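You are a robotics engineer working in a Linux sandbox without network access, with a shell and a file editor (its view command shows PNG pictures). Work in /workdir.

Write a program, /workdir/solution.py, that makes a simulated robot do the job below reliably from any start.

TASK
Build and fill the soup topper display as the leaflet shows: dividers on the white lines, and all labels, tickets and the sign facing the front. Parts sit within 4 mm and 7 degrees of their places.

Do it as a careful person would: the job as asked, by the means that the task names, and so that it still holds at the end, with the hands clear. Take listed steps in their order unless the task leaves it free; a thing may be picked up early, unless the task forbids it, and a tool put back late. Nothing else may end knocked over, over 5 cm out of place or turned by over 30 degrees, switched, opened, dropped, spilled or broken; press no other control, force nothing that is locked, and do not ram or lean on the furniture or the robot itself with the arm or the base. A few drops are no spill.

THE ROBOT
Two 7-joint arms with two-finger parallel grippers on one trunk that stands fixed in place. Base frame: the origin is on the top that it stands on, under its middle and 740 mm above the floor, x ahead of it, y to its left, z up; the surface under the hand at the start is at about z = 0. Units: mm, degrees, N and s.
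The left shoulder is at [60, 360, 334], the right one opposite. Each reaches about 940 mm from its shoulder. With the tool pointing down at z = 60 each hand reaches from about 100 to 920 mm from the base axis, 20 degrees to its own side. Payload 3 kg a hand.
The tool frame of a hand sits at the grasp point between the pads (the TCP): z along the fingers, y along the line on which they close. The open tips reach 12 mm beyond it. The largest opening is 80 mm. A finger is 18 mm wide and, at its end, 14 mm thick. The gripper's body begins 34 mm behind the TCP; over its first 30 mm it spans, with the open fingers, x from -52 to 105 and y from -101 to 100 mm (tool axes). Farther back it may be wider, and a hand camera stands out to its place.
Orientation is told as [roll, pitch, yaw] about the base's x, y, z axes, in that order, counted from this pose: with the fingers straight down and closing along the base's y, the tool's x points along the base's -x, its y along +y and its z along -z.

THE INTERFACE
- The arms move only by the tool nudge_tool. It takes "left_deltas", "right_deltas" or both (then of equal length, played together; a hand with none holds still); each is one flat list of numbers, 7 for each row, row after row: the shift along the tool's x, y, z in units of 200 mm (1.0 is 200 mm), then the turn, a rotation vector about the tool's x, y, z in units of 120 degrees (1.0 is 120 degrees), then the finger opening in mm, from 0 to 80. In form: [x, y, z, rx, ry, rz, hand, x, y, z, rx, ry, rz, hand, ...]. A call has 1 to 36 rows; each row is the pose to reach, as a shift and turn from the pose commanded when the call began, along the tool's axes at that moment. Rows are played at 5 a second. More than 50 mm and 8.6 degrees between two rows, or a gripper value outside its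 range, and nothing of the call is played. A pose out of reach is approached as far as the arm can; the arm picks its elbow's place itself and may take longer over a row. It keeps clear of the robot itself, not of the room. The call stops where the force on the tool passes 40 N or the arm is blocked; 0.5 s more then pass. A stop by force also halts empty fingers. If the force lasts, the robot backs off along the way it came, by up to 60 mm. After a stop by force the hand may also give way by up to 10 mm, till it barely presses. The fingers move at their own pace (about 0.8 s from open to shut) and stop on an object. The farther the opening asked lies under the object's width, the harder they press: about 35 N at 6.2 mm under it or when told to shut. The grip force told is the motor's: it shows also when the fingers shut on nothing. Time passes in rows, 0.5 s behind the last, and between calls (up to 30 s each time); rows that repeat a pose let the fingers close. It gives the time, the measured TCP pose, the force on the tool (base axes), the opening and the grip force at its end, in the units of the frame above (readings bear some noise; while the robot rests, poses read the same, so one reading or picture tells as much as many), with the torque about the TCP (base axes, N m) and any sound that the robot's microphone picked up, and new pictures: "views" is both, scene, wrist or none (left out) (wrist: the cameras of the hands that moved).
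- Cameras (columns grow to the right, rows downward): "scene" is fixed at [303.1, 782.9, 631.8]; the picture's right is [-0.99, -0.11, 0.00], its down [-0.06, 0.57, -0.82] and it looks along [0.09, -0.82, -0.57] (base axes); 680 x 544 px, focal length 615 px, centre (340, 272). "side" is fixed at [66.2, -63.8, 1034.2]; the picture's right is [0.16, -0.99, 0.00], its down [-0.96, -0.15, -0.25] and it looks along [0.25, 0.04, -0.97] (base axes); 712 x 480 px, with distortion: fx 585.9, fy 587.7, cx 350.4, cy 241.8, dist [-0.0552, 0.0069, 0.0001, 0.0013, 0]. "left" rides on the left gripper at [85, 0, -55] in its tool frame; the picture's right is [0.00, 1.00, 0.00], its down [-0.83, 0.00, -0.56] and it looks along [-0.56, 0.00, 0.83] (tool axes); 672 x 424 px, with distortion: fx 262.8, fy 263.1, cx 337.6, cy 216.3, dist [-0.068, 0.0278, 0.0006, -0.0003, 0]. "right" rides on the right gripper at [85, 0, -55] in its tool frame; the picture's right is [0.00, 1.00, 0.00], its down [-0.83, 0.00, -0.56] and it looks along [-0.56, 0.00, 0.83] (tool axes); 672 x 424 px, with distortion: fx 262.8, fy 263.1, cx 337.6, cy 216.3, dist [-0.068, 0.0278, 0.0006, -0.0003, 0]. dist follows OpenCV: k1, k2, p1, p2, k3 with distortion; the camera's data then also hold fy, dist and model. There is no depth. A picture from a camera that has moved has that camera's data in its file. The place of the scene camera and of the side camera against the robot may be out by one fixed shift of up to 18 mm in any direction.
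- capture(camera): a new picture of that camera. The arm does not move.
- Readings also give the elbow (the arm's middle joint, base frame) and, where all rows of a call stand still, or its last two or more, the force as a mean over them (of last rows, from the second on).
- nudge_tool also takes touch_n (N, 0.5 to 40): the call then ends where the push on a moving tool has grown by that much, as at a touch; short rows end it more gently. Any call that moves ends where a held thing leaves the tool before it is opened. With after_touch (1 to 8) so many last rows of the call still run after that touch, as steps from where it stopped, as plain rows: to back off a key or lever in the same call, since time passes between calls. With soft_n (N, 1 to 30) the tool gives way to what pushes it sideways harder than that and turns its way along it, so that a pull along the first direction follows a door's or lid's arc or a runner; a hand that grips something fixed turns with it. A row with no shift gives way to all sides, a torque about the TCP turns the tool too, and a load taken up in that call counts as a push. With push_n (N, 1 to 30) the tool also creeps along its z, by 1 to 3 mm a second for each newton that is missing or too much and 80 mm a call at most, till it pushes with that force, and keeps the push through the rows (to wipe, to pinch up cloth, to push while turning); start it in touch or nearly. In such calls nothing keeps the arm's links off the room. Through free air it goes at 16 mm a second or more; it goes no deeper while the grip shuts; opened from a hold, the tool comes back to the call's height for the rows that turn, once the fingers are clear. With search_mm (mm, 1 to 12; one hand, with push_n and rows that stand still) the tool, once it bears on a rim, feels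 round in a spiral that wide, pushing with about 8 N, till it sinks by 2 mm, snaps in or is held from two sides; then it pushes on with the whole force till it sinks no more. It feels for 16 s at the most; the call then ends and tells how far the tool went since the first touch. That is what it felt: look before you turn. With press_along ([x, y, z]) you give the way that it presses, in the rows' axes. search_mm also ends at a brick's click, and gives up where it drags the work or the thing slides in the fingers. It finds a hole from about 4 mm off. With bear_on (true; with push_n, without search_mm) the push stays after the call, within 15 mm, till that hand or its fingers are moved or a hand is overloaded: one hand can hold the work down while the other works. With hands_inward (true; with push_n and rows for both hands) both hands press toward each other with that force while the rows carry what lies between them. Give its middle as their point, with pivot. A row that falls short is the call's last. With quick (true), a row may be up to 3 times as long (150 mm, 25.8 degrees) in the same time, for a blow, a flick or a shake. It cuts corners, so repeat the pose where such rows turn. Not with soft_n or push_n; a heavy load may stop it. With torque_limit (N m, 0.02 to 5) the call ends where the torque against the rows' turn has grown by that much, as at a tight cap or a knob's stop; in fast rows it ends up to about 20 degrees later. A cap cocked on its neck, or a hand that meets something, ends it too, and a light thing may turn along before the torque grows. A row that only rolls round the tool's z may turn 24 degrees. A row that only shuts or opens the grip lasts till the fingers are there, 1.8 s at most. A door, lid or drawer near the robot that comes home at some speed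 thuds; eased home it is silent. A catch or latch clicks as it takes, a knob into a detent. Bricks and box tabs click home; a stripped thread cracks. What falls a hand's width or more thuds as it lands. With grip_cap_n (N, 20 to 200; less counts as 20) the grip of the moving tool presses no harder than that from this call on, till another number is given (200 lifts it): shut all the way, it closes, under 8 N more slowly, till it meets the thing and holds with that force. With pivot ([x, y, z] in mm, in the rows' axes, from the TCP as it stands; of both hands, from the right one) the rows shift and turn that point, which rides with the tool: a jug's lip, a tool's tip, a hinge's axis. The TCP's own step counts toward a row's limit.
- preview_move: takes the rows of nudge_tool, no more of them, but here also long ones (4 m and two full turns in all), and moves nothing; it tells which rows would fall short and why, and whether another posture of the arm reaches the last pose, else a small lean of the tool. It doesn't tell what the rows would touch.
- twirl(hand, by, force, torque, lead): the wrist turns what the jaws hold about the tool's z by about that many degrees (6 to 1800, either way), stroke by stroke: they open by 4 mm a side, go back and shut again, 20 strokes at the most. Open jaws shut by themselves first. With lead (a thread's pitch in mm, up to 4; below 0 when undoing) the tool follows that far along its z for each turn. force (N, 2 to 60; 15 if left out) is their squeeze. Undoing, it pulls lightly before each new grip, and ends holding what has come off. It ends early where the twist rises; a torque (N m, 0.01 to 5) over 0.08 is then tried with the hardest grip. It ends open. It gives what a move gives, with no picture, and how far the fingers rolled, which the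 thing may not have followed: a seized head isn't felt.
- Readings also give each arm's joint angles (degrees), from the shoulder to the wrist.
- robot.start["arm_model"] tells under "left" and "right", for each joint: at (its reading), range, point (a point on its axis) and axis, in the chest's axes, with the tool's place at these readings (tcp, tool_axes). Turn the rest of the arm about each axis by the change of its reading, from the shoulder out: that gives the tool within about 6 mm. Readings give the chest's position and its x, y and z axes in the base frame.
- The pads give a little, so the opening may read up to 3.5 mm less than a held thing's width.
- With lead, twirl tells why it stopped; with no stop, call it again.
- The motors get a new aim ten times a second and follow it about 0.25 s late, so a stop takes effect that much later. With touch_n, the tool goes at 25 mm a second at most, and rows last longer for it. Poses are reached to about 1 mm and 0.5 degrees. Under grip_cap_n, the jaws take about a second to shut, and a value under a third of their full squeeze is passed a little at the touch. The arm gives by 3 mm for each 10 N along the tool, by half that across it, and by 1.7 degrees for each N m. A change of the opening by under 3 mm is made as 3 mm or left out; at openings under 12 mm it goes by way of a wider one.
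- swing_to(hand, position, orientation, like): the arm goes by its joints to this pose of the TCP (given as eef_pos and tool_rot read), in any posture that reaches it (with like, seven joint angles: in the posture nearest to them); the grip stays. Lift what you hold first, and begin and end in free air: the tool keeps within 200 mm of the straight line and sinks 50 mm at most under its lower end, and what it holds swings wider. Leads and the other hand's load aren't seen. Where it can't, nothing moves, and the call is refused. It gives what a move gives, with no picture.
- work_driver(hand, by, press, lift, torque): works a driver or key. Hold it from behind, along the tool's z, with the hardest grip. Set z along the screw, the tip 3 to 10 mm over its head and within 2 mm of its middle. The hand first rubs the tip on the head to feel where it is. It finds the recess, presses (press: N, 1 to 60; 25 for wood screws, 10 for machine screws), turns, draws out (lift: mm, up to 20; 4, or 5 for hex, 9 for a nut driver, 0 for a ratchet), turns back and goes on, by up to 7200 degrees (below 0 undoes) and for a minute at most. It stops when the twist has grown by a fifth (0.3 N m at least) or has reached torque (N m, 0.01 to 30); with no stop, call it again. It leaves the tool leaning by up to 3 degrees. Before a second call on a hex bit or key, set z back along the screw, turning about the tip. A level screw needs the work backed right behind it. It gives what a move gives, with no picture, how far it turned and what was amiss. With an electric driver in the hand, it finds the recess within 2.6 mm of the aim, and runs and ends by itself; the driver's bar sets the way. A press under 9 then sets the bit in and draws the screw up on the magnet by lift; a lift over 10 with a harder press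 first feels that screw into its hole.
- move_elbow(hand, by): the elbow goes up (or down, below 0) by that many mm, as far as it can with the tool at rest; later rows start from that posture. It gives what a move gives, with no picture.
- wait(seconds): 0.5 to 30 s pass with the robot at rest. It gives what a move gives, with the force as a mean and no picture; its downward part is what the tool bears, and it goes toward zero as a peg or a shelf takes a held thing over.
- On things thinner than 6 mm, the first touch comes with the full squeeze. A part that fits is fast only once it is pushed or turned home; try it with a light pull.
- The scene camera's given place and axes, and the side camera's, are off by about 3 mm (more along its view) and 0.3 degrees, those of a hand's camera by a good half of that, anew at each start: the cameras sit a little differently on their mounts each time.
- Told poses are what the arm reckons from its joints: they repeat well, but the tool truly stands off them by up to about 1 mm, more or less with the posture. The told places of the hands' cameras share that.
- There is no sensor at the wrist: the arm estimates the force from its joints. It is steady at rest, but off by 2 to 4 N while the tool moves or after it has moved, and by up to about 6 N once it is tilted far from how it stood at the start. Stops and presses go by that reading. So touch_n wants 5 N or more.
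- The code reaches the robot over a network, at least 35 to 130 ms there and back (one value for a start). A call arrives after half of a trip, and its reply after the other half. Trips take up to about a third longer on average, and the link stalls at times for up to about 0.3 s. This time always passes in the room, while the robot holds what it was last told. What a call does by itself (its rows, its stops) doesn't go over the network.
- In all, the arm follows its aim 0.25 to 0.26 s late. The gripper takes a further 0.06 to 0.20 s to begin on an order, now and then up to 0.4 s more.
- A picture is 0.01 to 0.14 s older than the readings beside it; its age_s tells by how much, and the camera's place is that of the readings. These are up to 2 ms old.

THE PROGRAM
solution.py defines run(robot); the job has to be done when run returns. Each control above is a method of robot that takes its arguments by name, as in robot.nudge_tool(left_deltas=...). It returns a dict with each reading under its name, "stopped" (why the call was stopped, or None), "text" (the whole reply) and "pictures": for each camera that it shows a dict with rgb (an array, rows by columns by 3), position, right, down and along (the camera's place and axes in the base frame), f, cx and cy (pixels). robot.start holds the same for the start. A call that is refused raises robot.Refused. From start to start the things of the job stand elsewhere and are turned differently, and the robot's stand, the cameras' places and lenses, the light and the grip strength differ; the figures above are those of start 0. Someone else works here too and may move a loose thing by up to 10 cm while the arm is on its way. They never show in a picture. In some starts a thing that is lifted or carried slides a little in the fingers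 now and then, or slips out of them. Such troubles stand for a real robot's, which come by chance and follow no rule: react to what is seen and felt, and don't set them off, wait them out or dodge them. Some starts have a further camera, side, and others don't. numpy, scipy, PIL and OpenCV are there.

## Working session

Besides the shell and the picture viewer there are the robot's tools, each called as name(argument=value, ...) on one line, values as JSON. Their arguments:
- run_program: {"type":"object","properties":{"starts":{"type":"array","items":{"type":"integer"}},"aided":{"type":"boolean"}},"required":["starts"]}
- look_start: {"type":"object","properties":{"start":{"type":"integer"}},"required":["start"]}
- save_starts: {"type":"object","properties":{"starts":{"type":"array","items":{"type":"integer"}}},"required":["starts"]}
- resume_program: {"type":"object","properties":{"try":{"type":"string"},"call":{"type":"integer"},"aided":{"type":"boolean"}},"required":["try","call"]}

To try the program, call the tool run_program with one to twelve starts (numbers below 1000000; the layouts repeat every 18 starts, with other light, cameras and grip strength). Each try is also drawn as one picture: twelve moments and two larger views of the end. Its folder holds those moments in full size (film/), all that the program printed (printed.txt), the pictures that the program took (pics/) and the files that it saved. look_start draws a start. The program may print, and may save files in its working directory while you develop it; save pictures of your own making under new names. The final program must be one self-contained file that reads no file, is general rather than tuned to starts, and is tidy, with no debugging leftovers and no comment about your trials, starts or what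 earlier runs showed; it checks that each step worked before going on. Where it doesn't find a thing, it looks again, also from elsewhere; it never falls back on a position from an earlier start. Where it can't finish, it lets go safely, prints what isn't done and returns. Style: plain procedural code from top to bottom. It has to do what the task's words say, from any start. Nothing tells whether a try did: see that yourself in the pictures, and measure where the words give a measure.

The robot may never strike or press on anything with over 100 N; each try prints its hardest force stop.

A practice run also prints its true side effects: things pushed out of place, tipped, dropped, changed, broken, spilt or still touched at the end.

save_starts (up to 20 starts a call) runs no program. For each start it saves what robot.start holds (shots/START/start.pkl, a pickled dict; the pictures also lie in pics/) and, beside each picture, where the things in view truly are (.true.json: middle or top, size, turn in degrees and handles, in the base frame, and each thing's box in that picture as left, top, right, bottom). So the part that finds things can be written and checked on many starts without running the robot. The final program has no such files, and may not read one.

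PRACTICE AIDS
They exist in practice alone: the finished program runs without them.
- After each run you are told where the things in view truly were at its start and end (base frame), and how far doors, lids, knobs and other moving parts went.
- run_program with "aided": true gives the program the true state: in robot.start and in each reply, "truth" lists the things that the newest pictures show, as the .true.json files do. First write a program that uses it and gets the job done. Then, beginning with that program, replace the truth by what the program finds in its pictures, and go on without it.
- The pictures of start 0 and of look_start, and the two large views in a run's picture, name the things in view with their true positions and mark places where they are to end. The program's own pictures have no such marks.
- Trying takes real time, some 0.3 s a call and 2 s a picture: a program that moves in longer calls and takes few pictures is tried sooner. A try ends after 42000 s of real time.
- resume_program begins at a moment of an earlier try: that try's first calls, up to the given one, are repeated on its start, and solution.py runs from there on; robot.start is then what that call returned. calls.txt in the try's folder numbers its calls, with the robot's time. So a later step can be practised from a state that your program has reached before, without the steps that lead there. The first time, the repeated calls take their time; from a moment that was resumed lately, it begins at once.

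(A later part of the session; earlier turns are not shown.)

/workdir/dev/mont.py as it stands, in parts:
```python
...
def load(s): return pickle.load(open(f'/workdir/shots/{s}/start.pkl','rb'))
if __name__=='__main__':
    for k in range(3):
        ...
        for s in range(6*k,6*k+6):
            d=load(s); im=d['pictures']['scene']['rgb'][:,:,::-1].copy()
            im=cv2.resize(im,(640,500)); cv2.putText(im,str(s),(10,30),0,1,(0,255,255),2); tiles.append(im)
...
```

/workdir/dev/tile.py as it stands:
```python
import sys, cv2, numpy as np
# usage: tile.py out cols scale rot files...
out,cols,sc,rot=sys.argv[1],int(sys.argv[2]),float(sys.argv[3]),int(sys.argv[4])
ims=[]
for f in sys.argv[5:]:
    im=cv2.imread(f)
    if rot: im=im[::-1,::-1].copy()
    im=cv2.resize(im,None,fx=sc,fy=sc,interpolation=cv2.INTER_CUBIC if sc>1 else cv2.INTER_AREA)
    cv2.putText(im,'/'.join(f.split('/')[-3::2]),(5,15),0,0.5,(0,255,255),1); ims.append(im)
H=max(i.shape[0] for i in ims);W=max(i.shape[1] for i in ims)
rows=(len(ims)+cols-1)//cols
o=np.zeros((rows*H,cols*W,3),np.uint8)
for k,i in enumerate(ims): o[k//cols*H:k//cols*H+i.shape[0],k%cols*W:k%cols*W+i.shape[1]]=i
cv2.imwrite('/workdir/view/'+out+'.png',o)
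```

View /workdir/view/a.png

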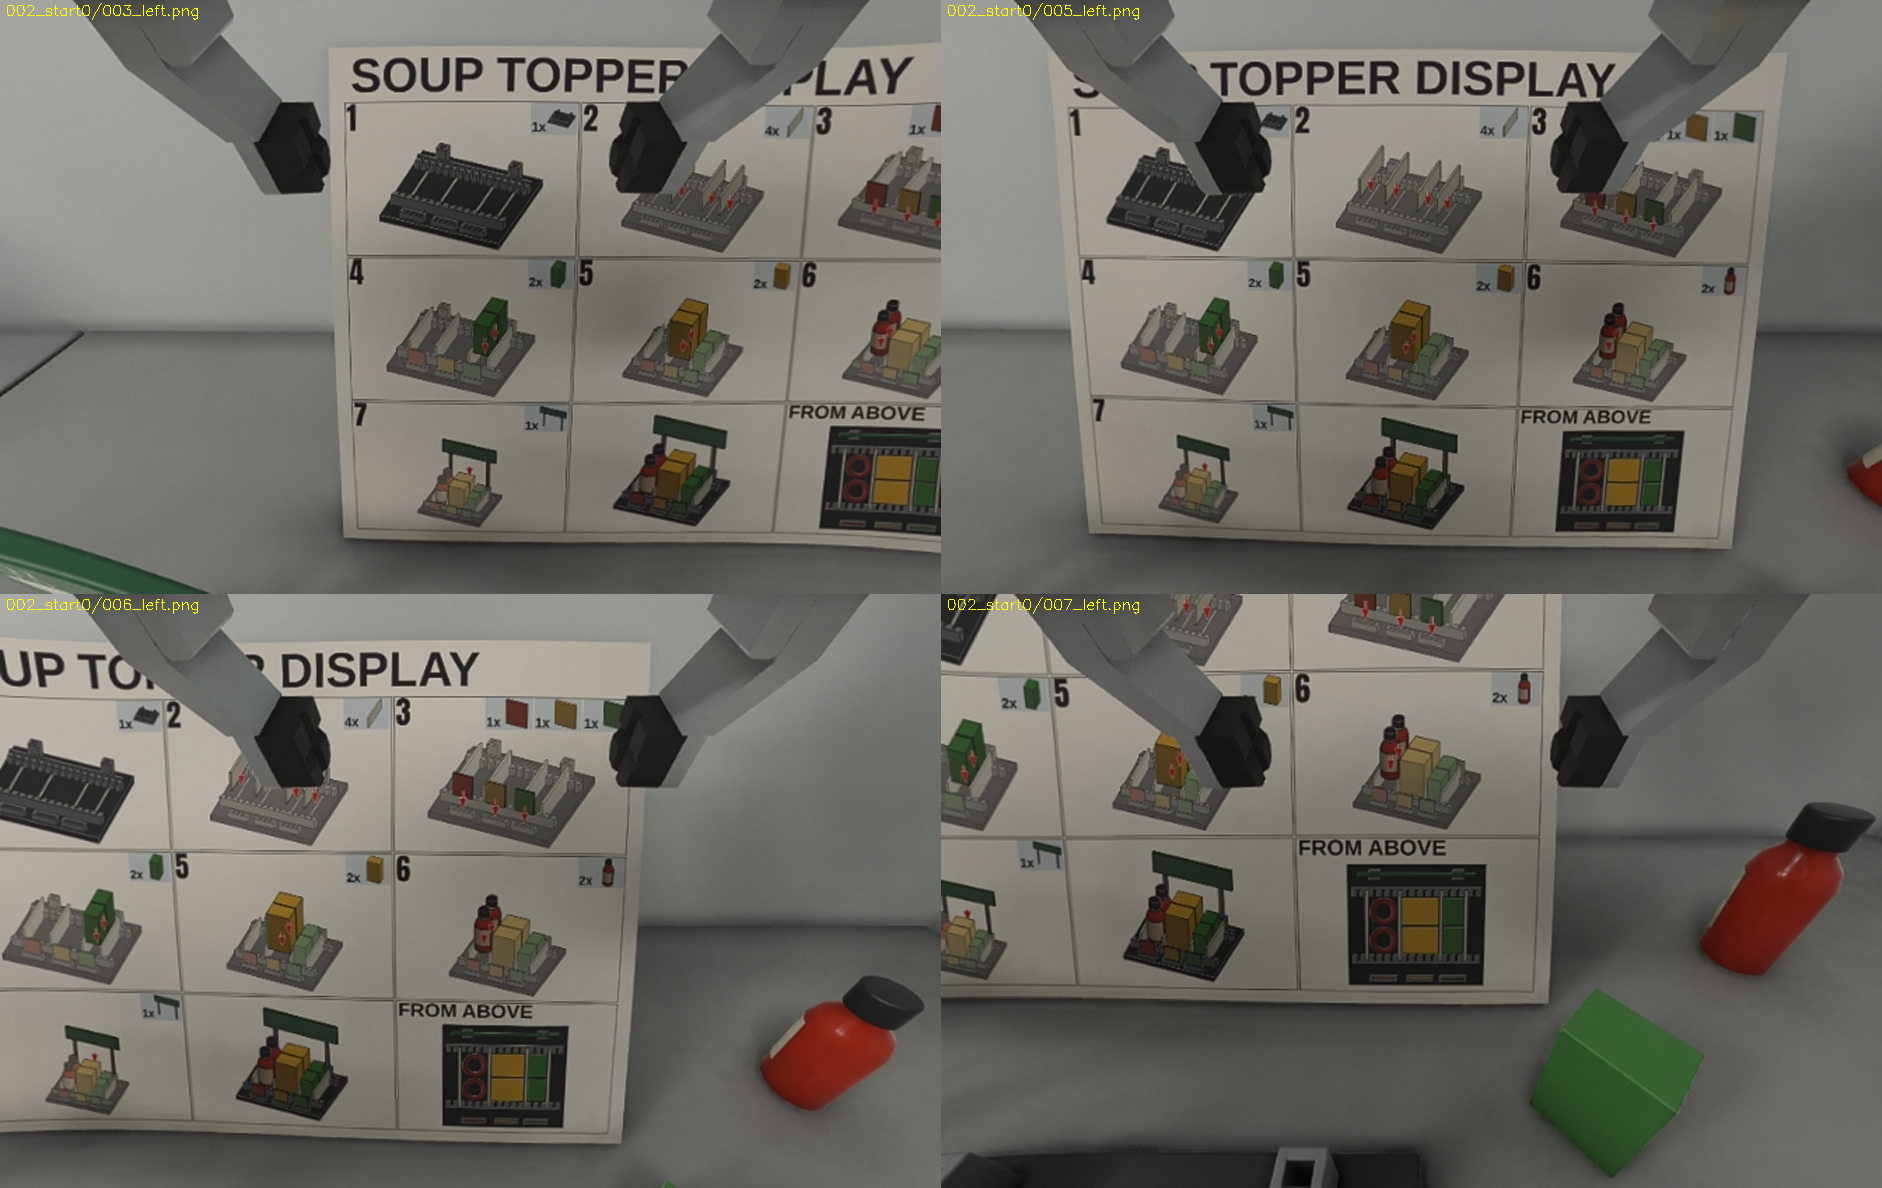

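View /workdir/view/b.png

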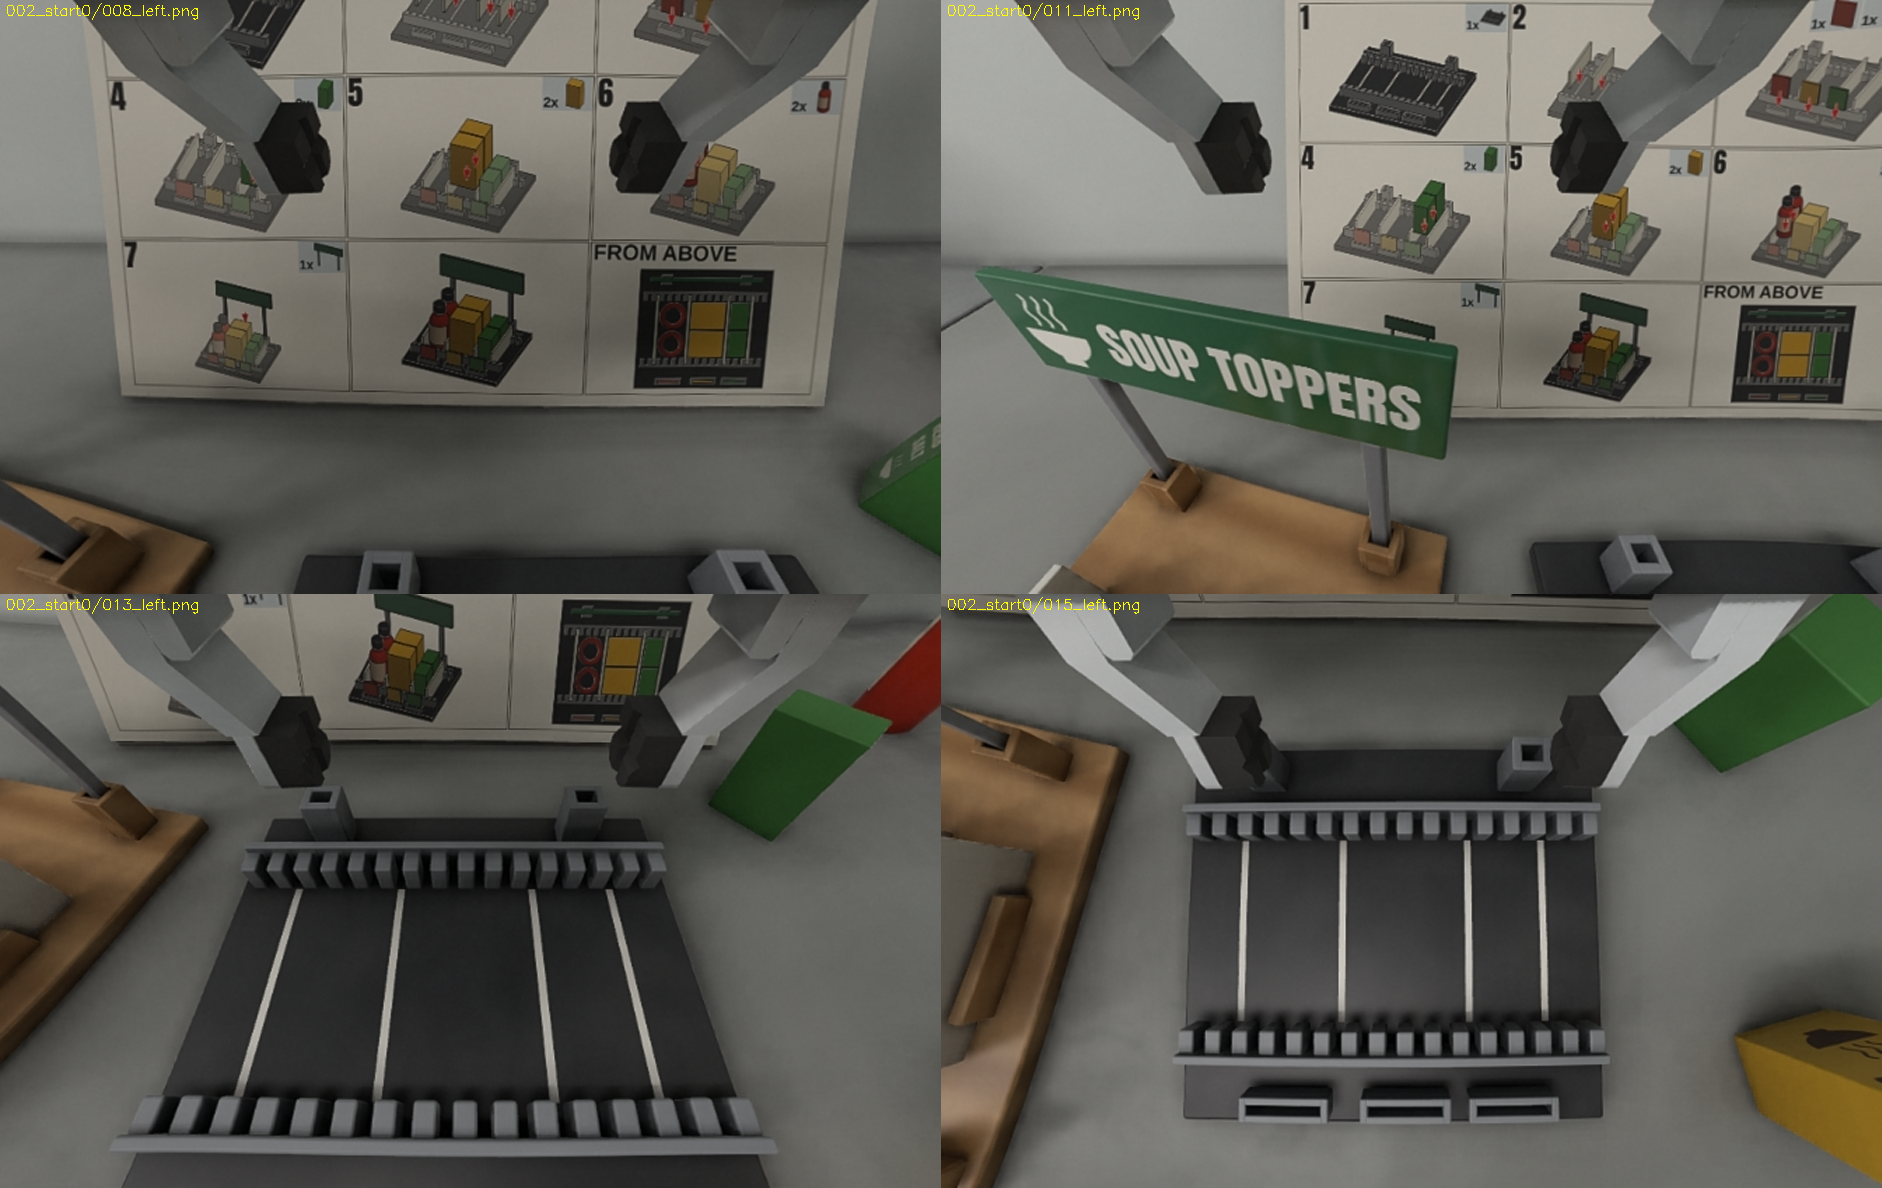

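View /workdir/view/c.png

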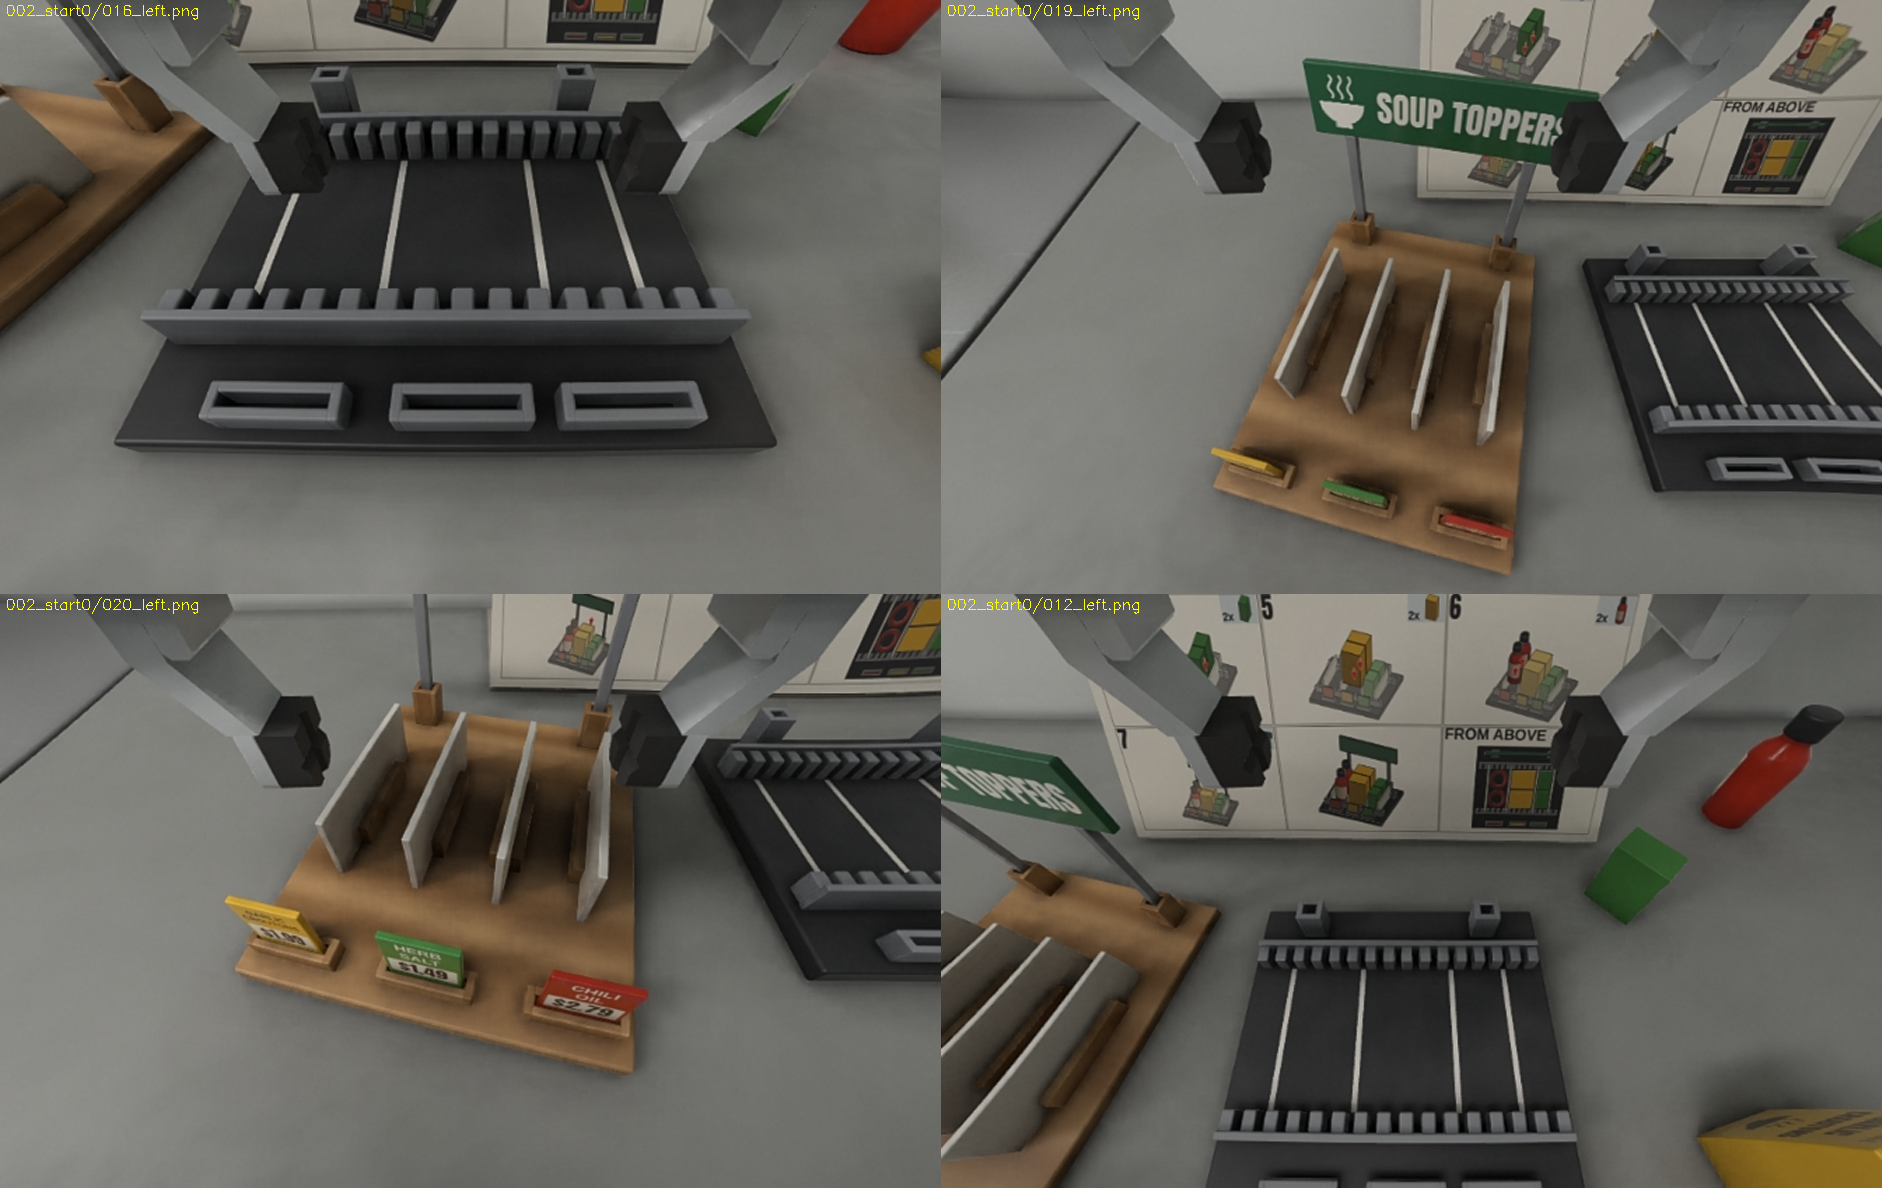

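```bash
cd /workdir; cat > dev/cam.py <<'E'
import numpy as np, cv2, json, pickle, glob
def loadpic(path):
    j=json.load(open(path.replace('.png','.json')))
    p={k:(np.array(v) if isinstance(v,list) else v) for k,v in j.items()}
    p['rgb']=cv2.imread(path)[:,:,::-1].copy()
    return p
def proj(p,X):
    X=np.asarray(X,float)-p['position']
    z=X@p['along']; x=X@p['right']/z; y=X@p['down']/z
    if 'dist' in p:
        k1,k2,p1,p2,k3=p['dist']; r=x*x+y*y; s=1+r*(k1+r*(k2+r*k3))
        x,y=x*s+2*p1*x*y+p2*(r+2*x*x), y*s+p1*(r+2*y*y)+2*p2*x*y
    return np.stack([p['f']*x+p['cx'],p.get('fy',p['f'])*y+p['cy']],-1)
def warp(p,o,u,v,nu,nv):
    G=np.asarray(o,float)+np.arange(nu)[None,:,None]*np.asarray(u,float)+np.arange(nv)[:,None,None]*np.asarray(v,float)
    m=proj(p,G).astype(np.float32)
    return cv2.remap(p['rgb'],m[...,0],m[...,1],cv2.INTER_CUBIC)
def truth(s):
    T={}
    for f in glob.glob(f'/workdir/shots/{s}/pics/*.true.json'):
        for t in json.load(open(f))['things']: T[(t['name'],tuple(t['centre']))]=t
    return list(T.values())
def start(s): return pickle.load(open(f'/workdir/shots/{s}/start.pkl','rb'))
E
cat > dev/leaf.py <<'E'
from cam import *
tiles=[]
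for s in range(18):
    d=start(s); L=[t for t in truth(s) if t['name']=='leaflet'][0]
    a=np.radians(L['yaw']); u=np.array([np.cos(a),np.sin(a),0]); w=np.array([-np.sin(a),np.cos(a),0])
    c=np.array(L['centre']); top=c+w*90+[0,0,132]; bot=c-w*96-[0,0,132]
    row=[]
    for cam in ('left','side'):
        im=warp(d['pictures'][cam],top-u*220,u*440/315,(bot-top)/240,315,240)[:,:,::-1].copy()
        cv2.putText(im,str(s),(5,20),0,.7,(0,255,255),2); row.append(im)
    tiles.append(np.hstack(row))
cv2.imwrite('/workdir/view/a.png',np.vstack([np.hstack(tiles[i:i+3]) for i in range(0,18,3)]))
E
cd dev; python3 leaf.py
```

```text
(no output)
```

View /workdir/view/a.png

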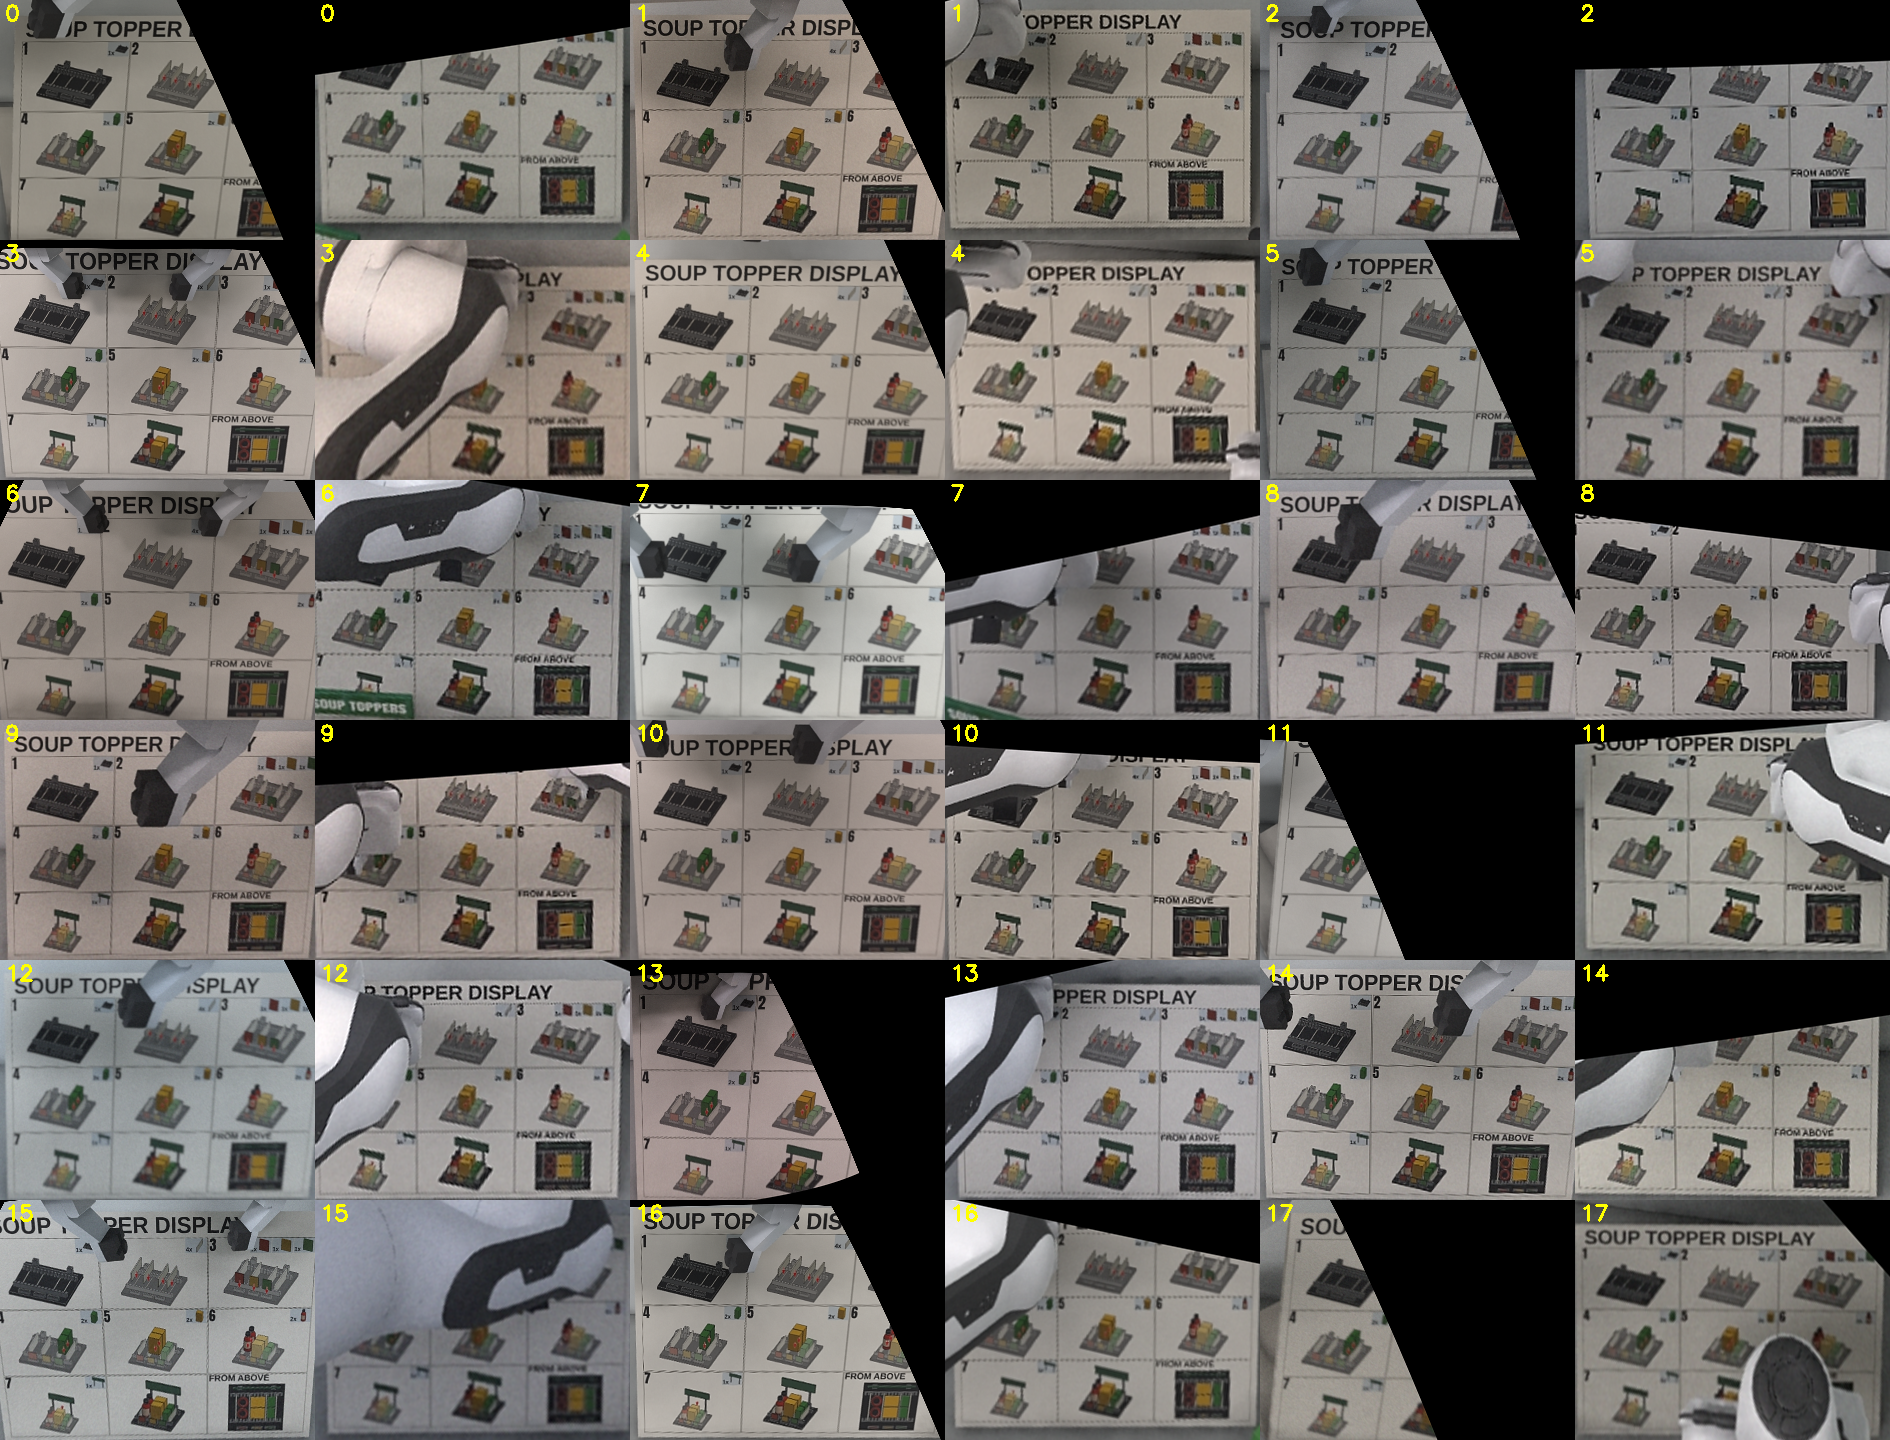

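```bash
cd /workdir/dev; cat > ortho.py <<'E'
from cam import *
import sys
def ortho(p,c,yaw,z,half=(110,110),s=4):
    # image: up = local +x (away from robot), left = local +y
    a=np.radians(yaw); ex=np.array([np.cos(a),np.sin(a),0]); ey=np.array([-np.sin(a),np.cos(a),0])
    o=np.array([c[0],c[1],z])+ex*half[0]+ey*half[1]
    im=warp(p,o,-ey/s,-ex/s,int(2*half[1]*s),int(2*half[0]*s))[:,:,::-1].copy()
    im=np.clip(im*1.4,0,255).astype(np.uint8)
    for k in range(-half[0]//10*10,half[0]+1,10):
        y=int((half[0]-k)*s); cv2.line(im,(0,y),(12,y),(0,255,255),1); cv2.putText(im,str(k),(14,y+4),0,.35,(0,255,255),1)
    for k in range(-half[1]//10*10,half[1]+1,10):
        x=int((half[1]-k)*s); cv2.line(im,(x,0),(x,12),(0,255,255),1); cv2.putText(im,str(k),(x-10,24),0,.35,(0,255,255),1)
    return im
if __name__=='__main__':
    P='/workdir/runs/002_start0/pics/'
    ps=[loadpic(P+f'{k:03d}_left.png') for k in (12,13,15,16)]
    # plane sweep: per-height photo consistency
    for z in (10,):
        cv2.imwrite('/workdir/view/a.png',np.hstack([ortho(ps[2],(368,8),0,z),ortho(ps[3],(368,8),0,z)]))
E
python3 ortho.py
```

```text
(no output)
```

View /workdir/view/a.png

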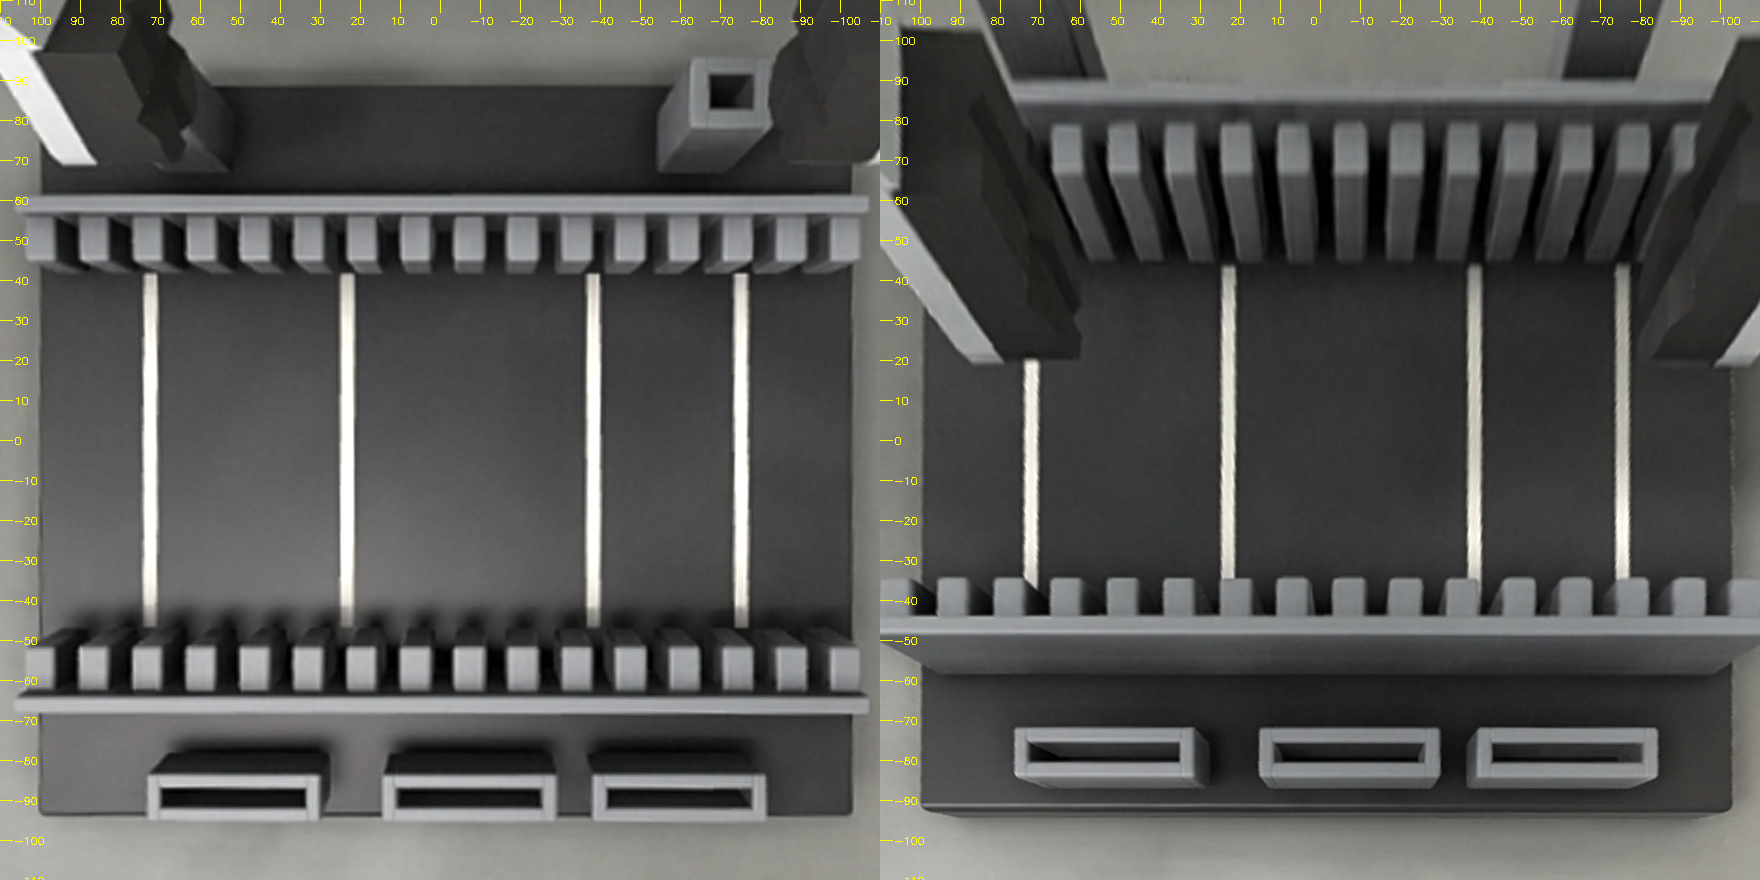

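```bash
cd /workdir/dev; cat > t1.py <<'E'
from cam import *
from scipy.spatial.transform import Rotation as Rot
R0=np.diag([-1.,1,-1])
def rpy(r,p,y): return Rot.from_euler('xyz',[r,p,y],degrees=True).as_matrix()@R0
tiles=[]
for s in range(18):
    d=start(s); o=''
    for h in ('left','right'):
        p=d['pictures'][h]; R=rpy(*d[h+'_tool_rot']); t=np.array(d[h+'_eef_pos'])
        o+=f" {np.round(R.T@(p['position']-t),1)} al {np.round(R.T@p['along'],4)} r {np.round(R.T@p['right'],4)} cx {p['cx']},{p['cy']} |"
        im=p['rgb'][270:370,170:260,::-1]; im2=p['rgb'][270:370,420:510,::-1]
        t_=cv2.resize(np.hstack([im,im2]),None,fx=2,fy=2,interpolation=cv2.INTER_CUBIC)
        cv2.line(t_,(0,162),(360,162),(0,0,255),1);cv2.line(t_,(147,0),(147,200),(0,0,255),1);cv2.line(t_,(206,0),(206,200),(0,0,255),1)
        tiles.append(t_)
    print(s,o)
cv2.imwrite('/workdir/view/a.png',np.vstack([np.hstack(tiles[i:i+4]) for i in range(0,20,4)]))
E
python3 t1.py
```

```text
0  [ 85.1  -0.6 -55. ] al [-5.631e-01  7.000e-04  8.264e-01] r [-3.0e-04  1.0e+00 -1.1e-03] cx 337.6,216.3 | [ 84.1  -1.2 -54.6] al [-0.5626  0.0012  0.8268] r [ 5.0e-04  1.0e+00 -1.1e-03] cx 337.6,216.3 |
1  [ 85.1  -0.8 -55.1] al [-5.618e-01  7.000e-04  8.273e-01] r [ 5.e-04  1.e+00 -5.e-04] cx 337.6,216.3 | [ 83.8  -1.1 -54.8] al [-0.5625  0.0018  0.8268] r [ 0.0016  1.     -0.0011] cx 337.6,216.3 |
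2  [ 85.2  -0.7 -54.7] al [-5.635e-01 -8.000e-04  8.261e-01] r [4.0e-04 1.0e+00 1.3e-03] cx 337.6,216.3 | [ 83.6  -0.9 -54.6] al [-5.632e-01 -1.000e-04  8.263e-01] r [1.e-04 1.e+00 3.e-04] cx 337.6,216.3 |
3  [ 85.1  -1.1 -55. ] al [-5.623e-01  4.000e-04  8.270e-01] r [-2.e-04  1.e+00 -7.e-04] cx 337.6,216.3 | [ 83.9  -1.3 -54.5] al [-5.631e-01  7.000e-04  8.264e-01] r [-0.0011  1.     -0.0016] cx 337.6,216.3 |
4  [ 85.4  -0.9 -55.1] al [-0.5622  0.001   0.827 ] r [ 9.e-04  1.e+00 -7.e-04] cx 337.6,216.3 | [ 83.8  -1.  -54.7] al [-5.625e-01  8.000e-04  8.268e-01] r [2.1e-03 1.0e+00 5.0e-04] cx 337.6,216.3 |
5  [ 85.   -0.6 -54.7] al [-5.615e-01 -2.000e-04  8.275e-01] r [2.e-04 1.e+00 3.e-04] cx 337.6,216.3 | [ 84.   -1.  -54.8] al [-5.605e-01 -3.000e-04  8.282e-01] r [3.e-04 1.e+00 6.e-04] cx 337.6,216.3 |
6  [ 85.1  -0.7 -55. ] al [-0.5619  0.001   0.8272] r [ 1.3e-03  1.0e+00 -3.0e-04] cx 337.6,216.3 | [ 83.7  -1.  -54.7] al [-0.5615  0.0009  0.8275] r [ 1.4e-03  1.0e+00 -1.0e-04] cx 337.6,216.3 |
7  [ 85.   -0.7 -54.9] al [-0.5616  0.      0.8274] r [-1.e-03  1.e+00 -8.e-04] cx 337.6,216.3 | [ 83.8  -1.3 -54.5] al [-5.619e-01  8.000e-04  8.272e-01] r [-4.0e-04  1.0e+00 -1.3e-03] cx 337.6,216.3 |
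8  [ 85.   -1.1 -55. ] al [-5.639e-01  1.000e-04  8.259e-01] r [1.2e-03 1.0e+00 7.0e-04] cx 337.6,216.3 | [ 83.9  -1.  -54.8] al [-5.633e-01 -7.000e-04  8.261e-01] r [9.0e-04 1.0e+00 1.4e-03] cx 337.6,216.3 |
9  [ 85.1  -0.7 -54.9] al [-0.5636  0.0009  0.8261] r [ 1.3e-03  1.0e+00 -3.0e-04] cx 337.6,216.3 | [ 84.   -0.9 -54.5] al [-5.634e-01  4.000e-04  8.262e-01] r [8.e-04 1.e+00 1.e-04] cx 337.6,216.3 |
10  [ 85.   -0.7 -54.8] al [-0.5624 -0.0009  0.827 ] r [-2.e-04  1.e+00  9.e-04] cx 337.6,216.3 | [ 83.8  -1.  -54.7] al [-0.5626 -0.0009  0.8267] r [-5.e-04  1.e+00  6.e-04] cx 337.6,216.3 |
11  [ 84.9  -0.9 -55.1] al [-0.5621  0.0028  0.827 ] r [ 0.0018  1.     -0.002 ] cx 337.6,216.3 | [ 83.5  -1.1 -54.9] al [-0.5614  0.0022  0.8276] r [ 0.0018  1.     -0.0015] cx 337.6,216.3 |
12  [ 85.1  -0.6 -54.9] al [-5.620e-01  3.000e-04  8.272e-01] r [-0.0013  1.     -0.0013] cx 337.6,216.3 | [ 83.7  -1.  -54.5] al [-5.618e-01  1.000e-04  8.273e-01] r [ 0.e+00  1.e+00 -1.e-04] cx 337.6,216.3 |
13  [ 85.1  -1.  -54.8] al [-5.630e-01 -3.000e-04  8.264e-01] r [3.e-04 1.e+00 3.e-04] cx 337.6,216.3 | [ 83.8  -1.1 -54.5] al [-5.632e-01 -6.000e-04  8.263e-01] r [8.0e-04 1.0e+00 1.3e-03] cx 337.6,216.3 |
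14  [ 85.1  -0.7 -55.1] al [-5.630e-01 -4.000e-04  8.265e-01] r [4.e-04 1.e+00 8.e-04] cx 337.6,216.3 | [ 83.8  -1.1 -54.4] al [-5.637e-01  1.000e-04  8.260e-01] r [5.e-04 1.e+00 2.e-04] cx 337.6,216.3 |
15  [ 85.1  -0.7 -54.9] al [-0.5618  0.0013  0.8273] r [ 7.0e-04  1.0e+00 -1.2e-03] cx 337.6,216.3 | [ 83.9  -1.2 -54.5] al [-5.624e-01  2.000e-04  8.268e-01] r [-2.e-04  1.e+00 -4.e-04] cx 337.6,216.3 |
16  [ 84.8  -1.  -54.9] al [-5.627e-01 -1.000e-04  8.267e-01] r [2.e-04 1.e+00 3.e-04] cx 337.6,216.3 | [ 83.7  -1.  -54.4] al [-5.620e-01  3.000e-04  8.271e-01] r [ 4.e-04  1.e+00 -1.e-04] cx 337.6,216.3 |
17  [ 85.2  -0.7 -55. ] al [-5.627e-01  2.000e-04  8.267e-01] r [-0.0016  1.     -0.0012] cx 337.6,216.3 | [ 83.5  -1.  -54.6] al [-0.5617 -0.0011  0.8273] r [-3.1e-03  1.0e+00 -7.0e-04] cx 337.6,216.3 |
```

View /workdir/view/a.png

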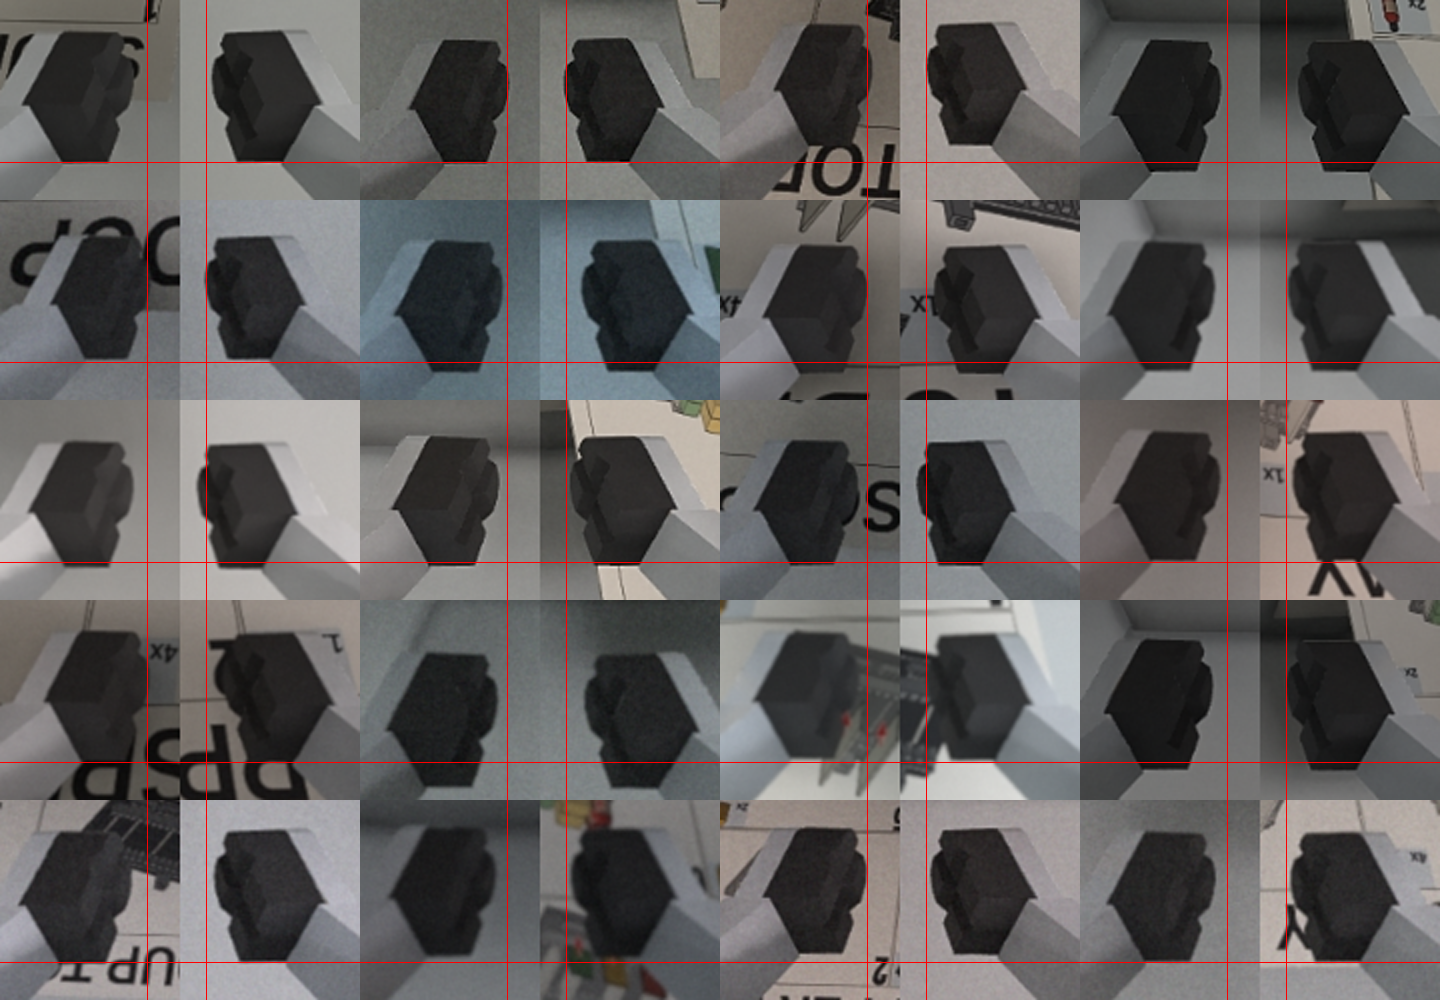

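```bash
cd /workdir; python3 dev/tile.py a 3 0.93 0 shots/17/pics/000_scene.png shots/17/pics/000_side.png shots/4/pics/000_side.png shots/15/pics/000_side.png shots/14/pics/000_side.png shots/7/pics/000_scene.png
```

```text
(no output)
```

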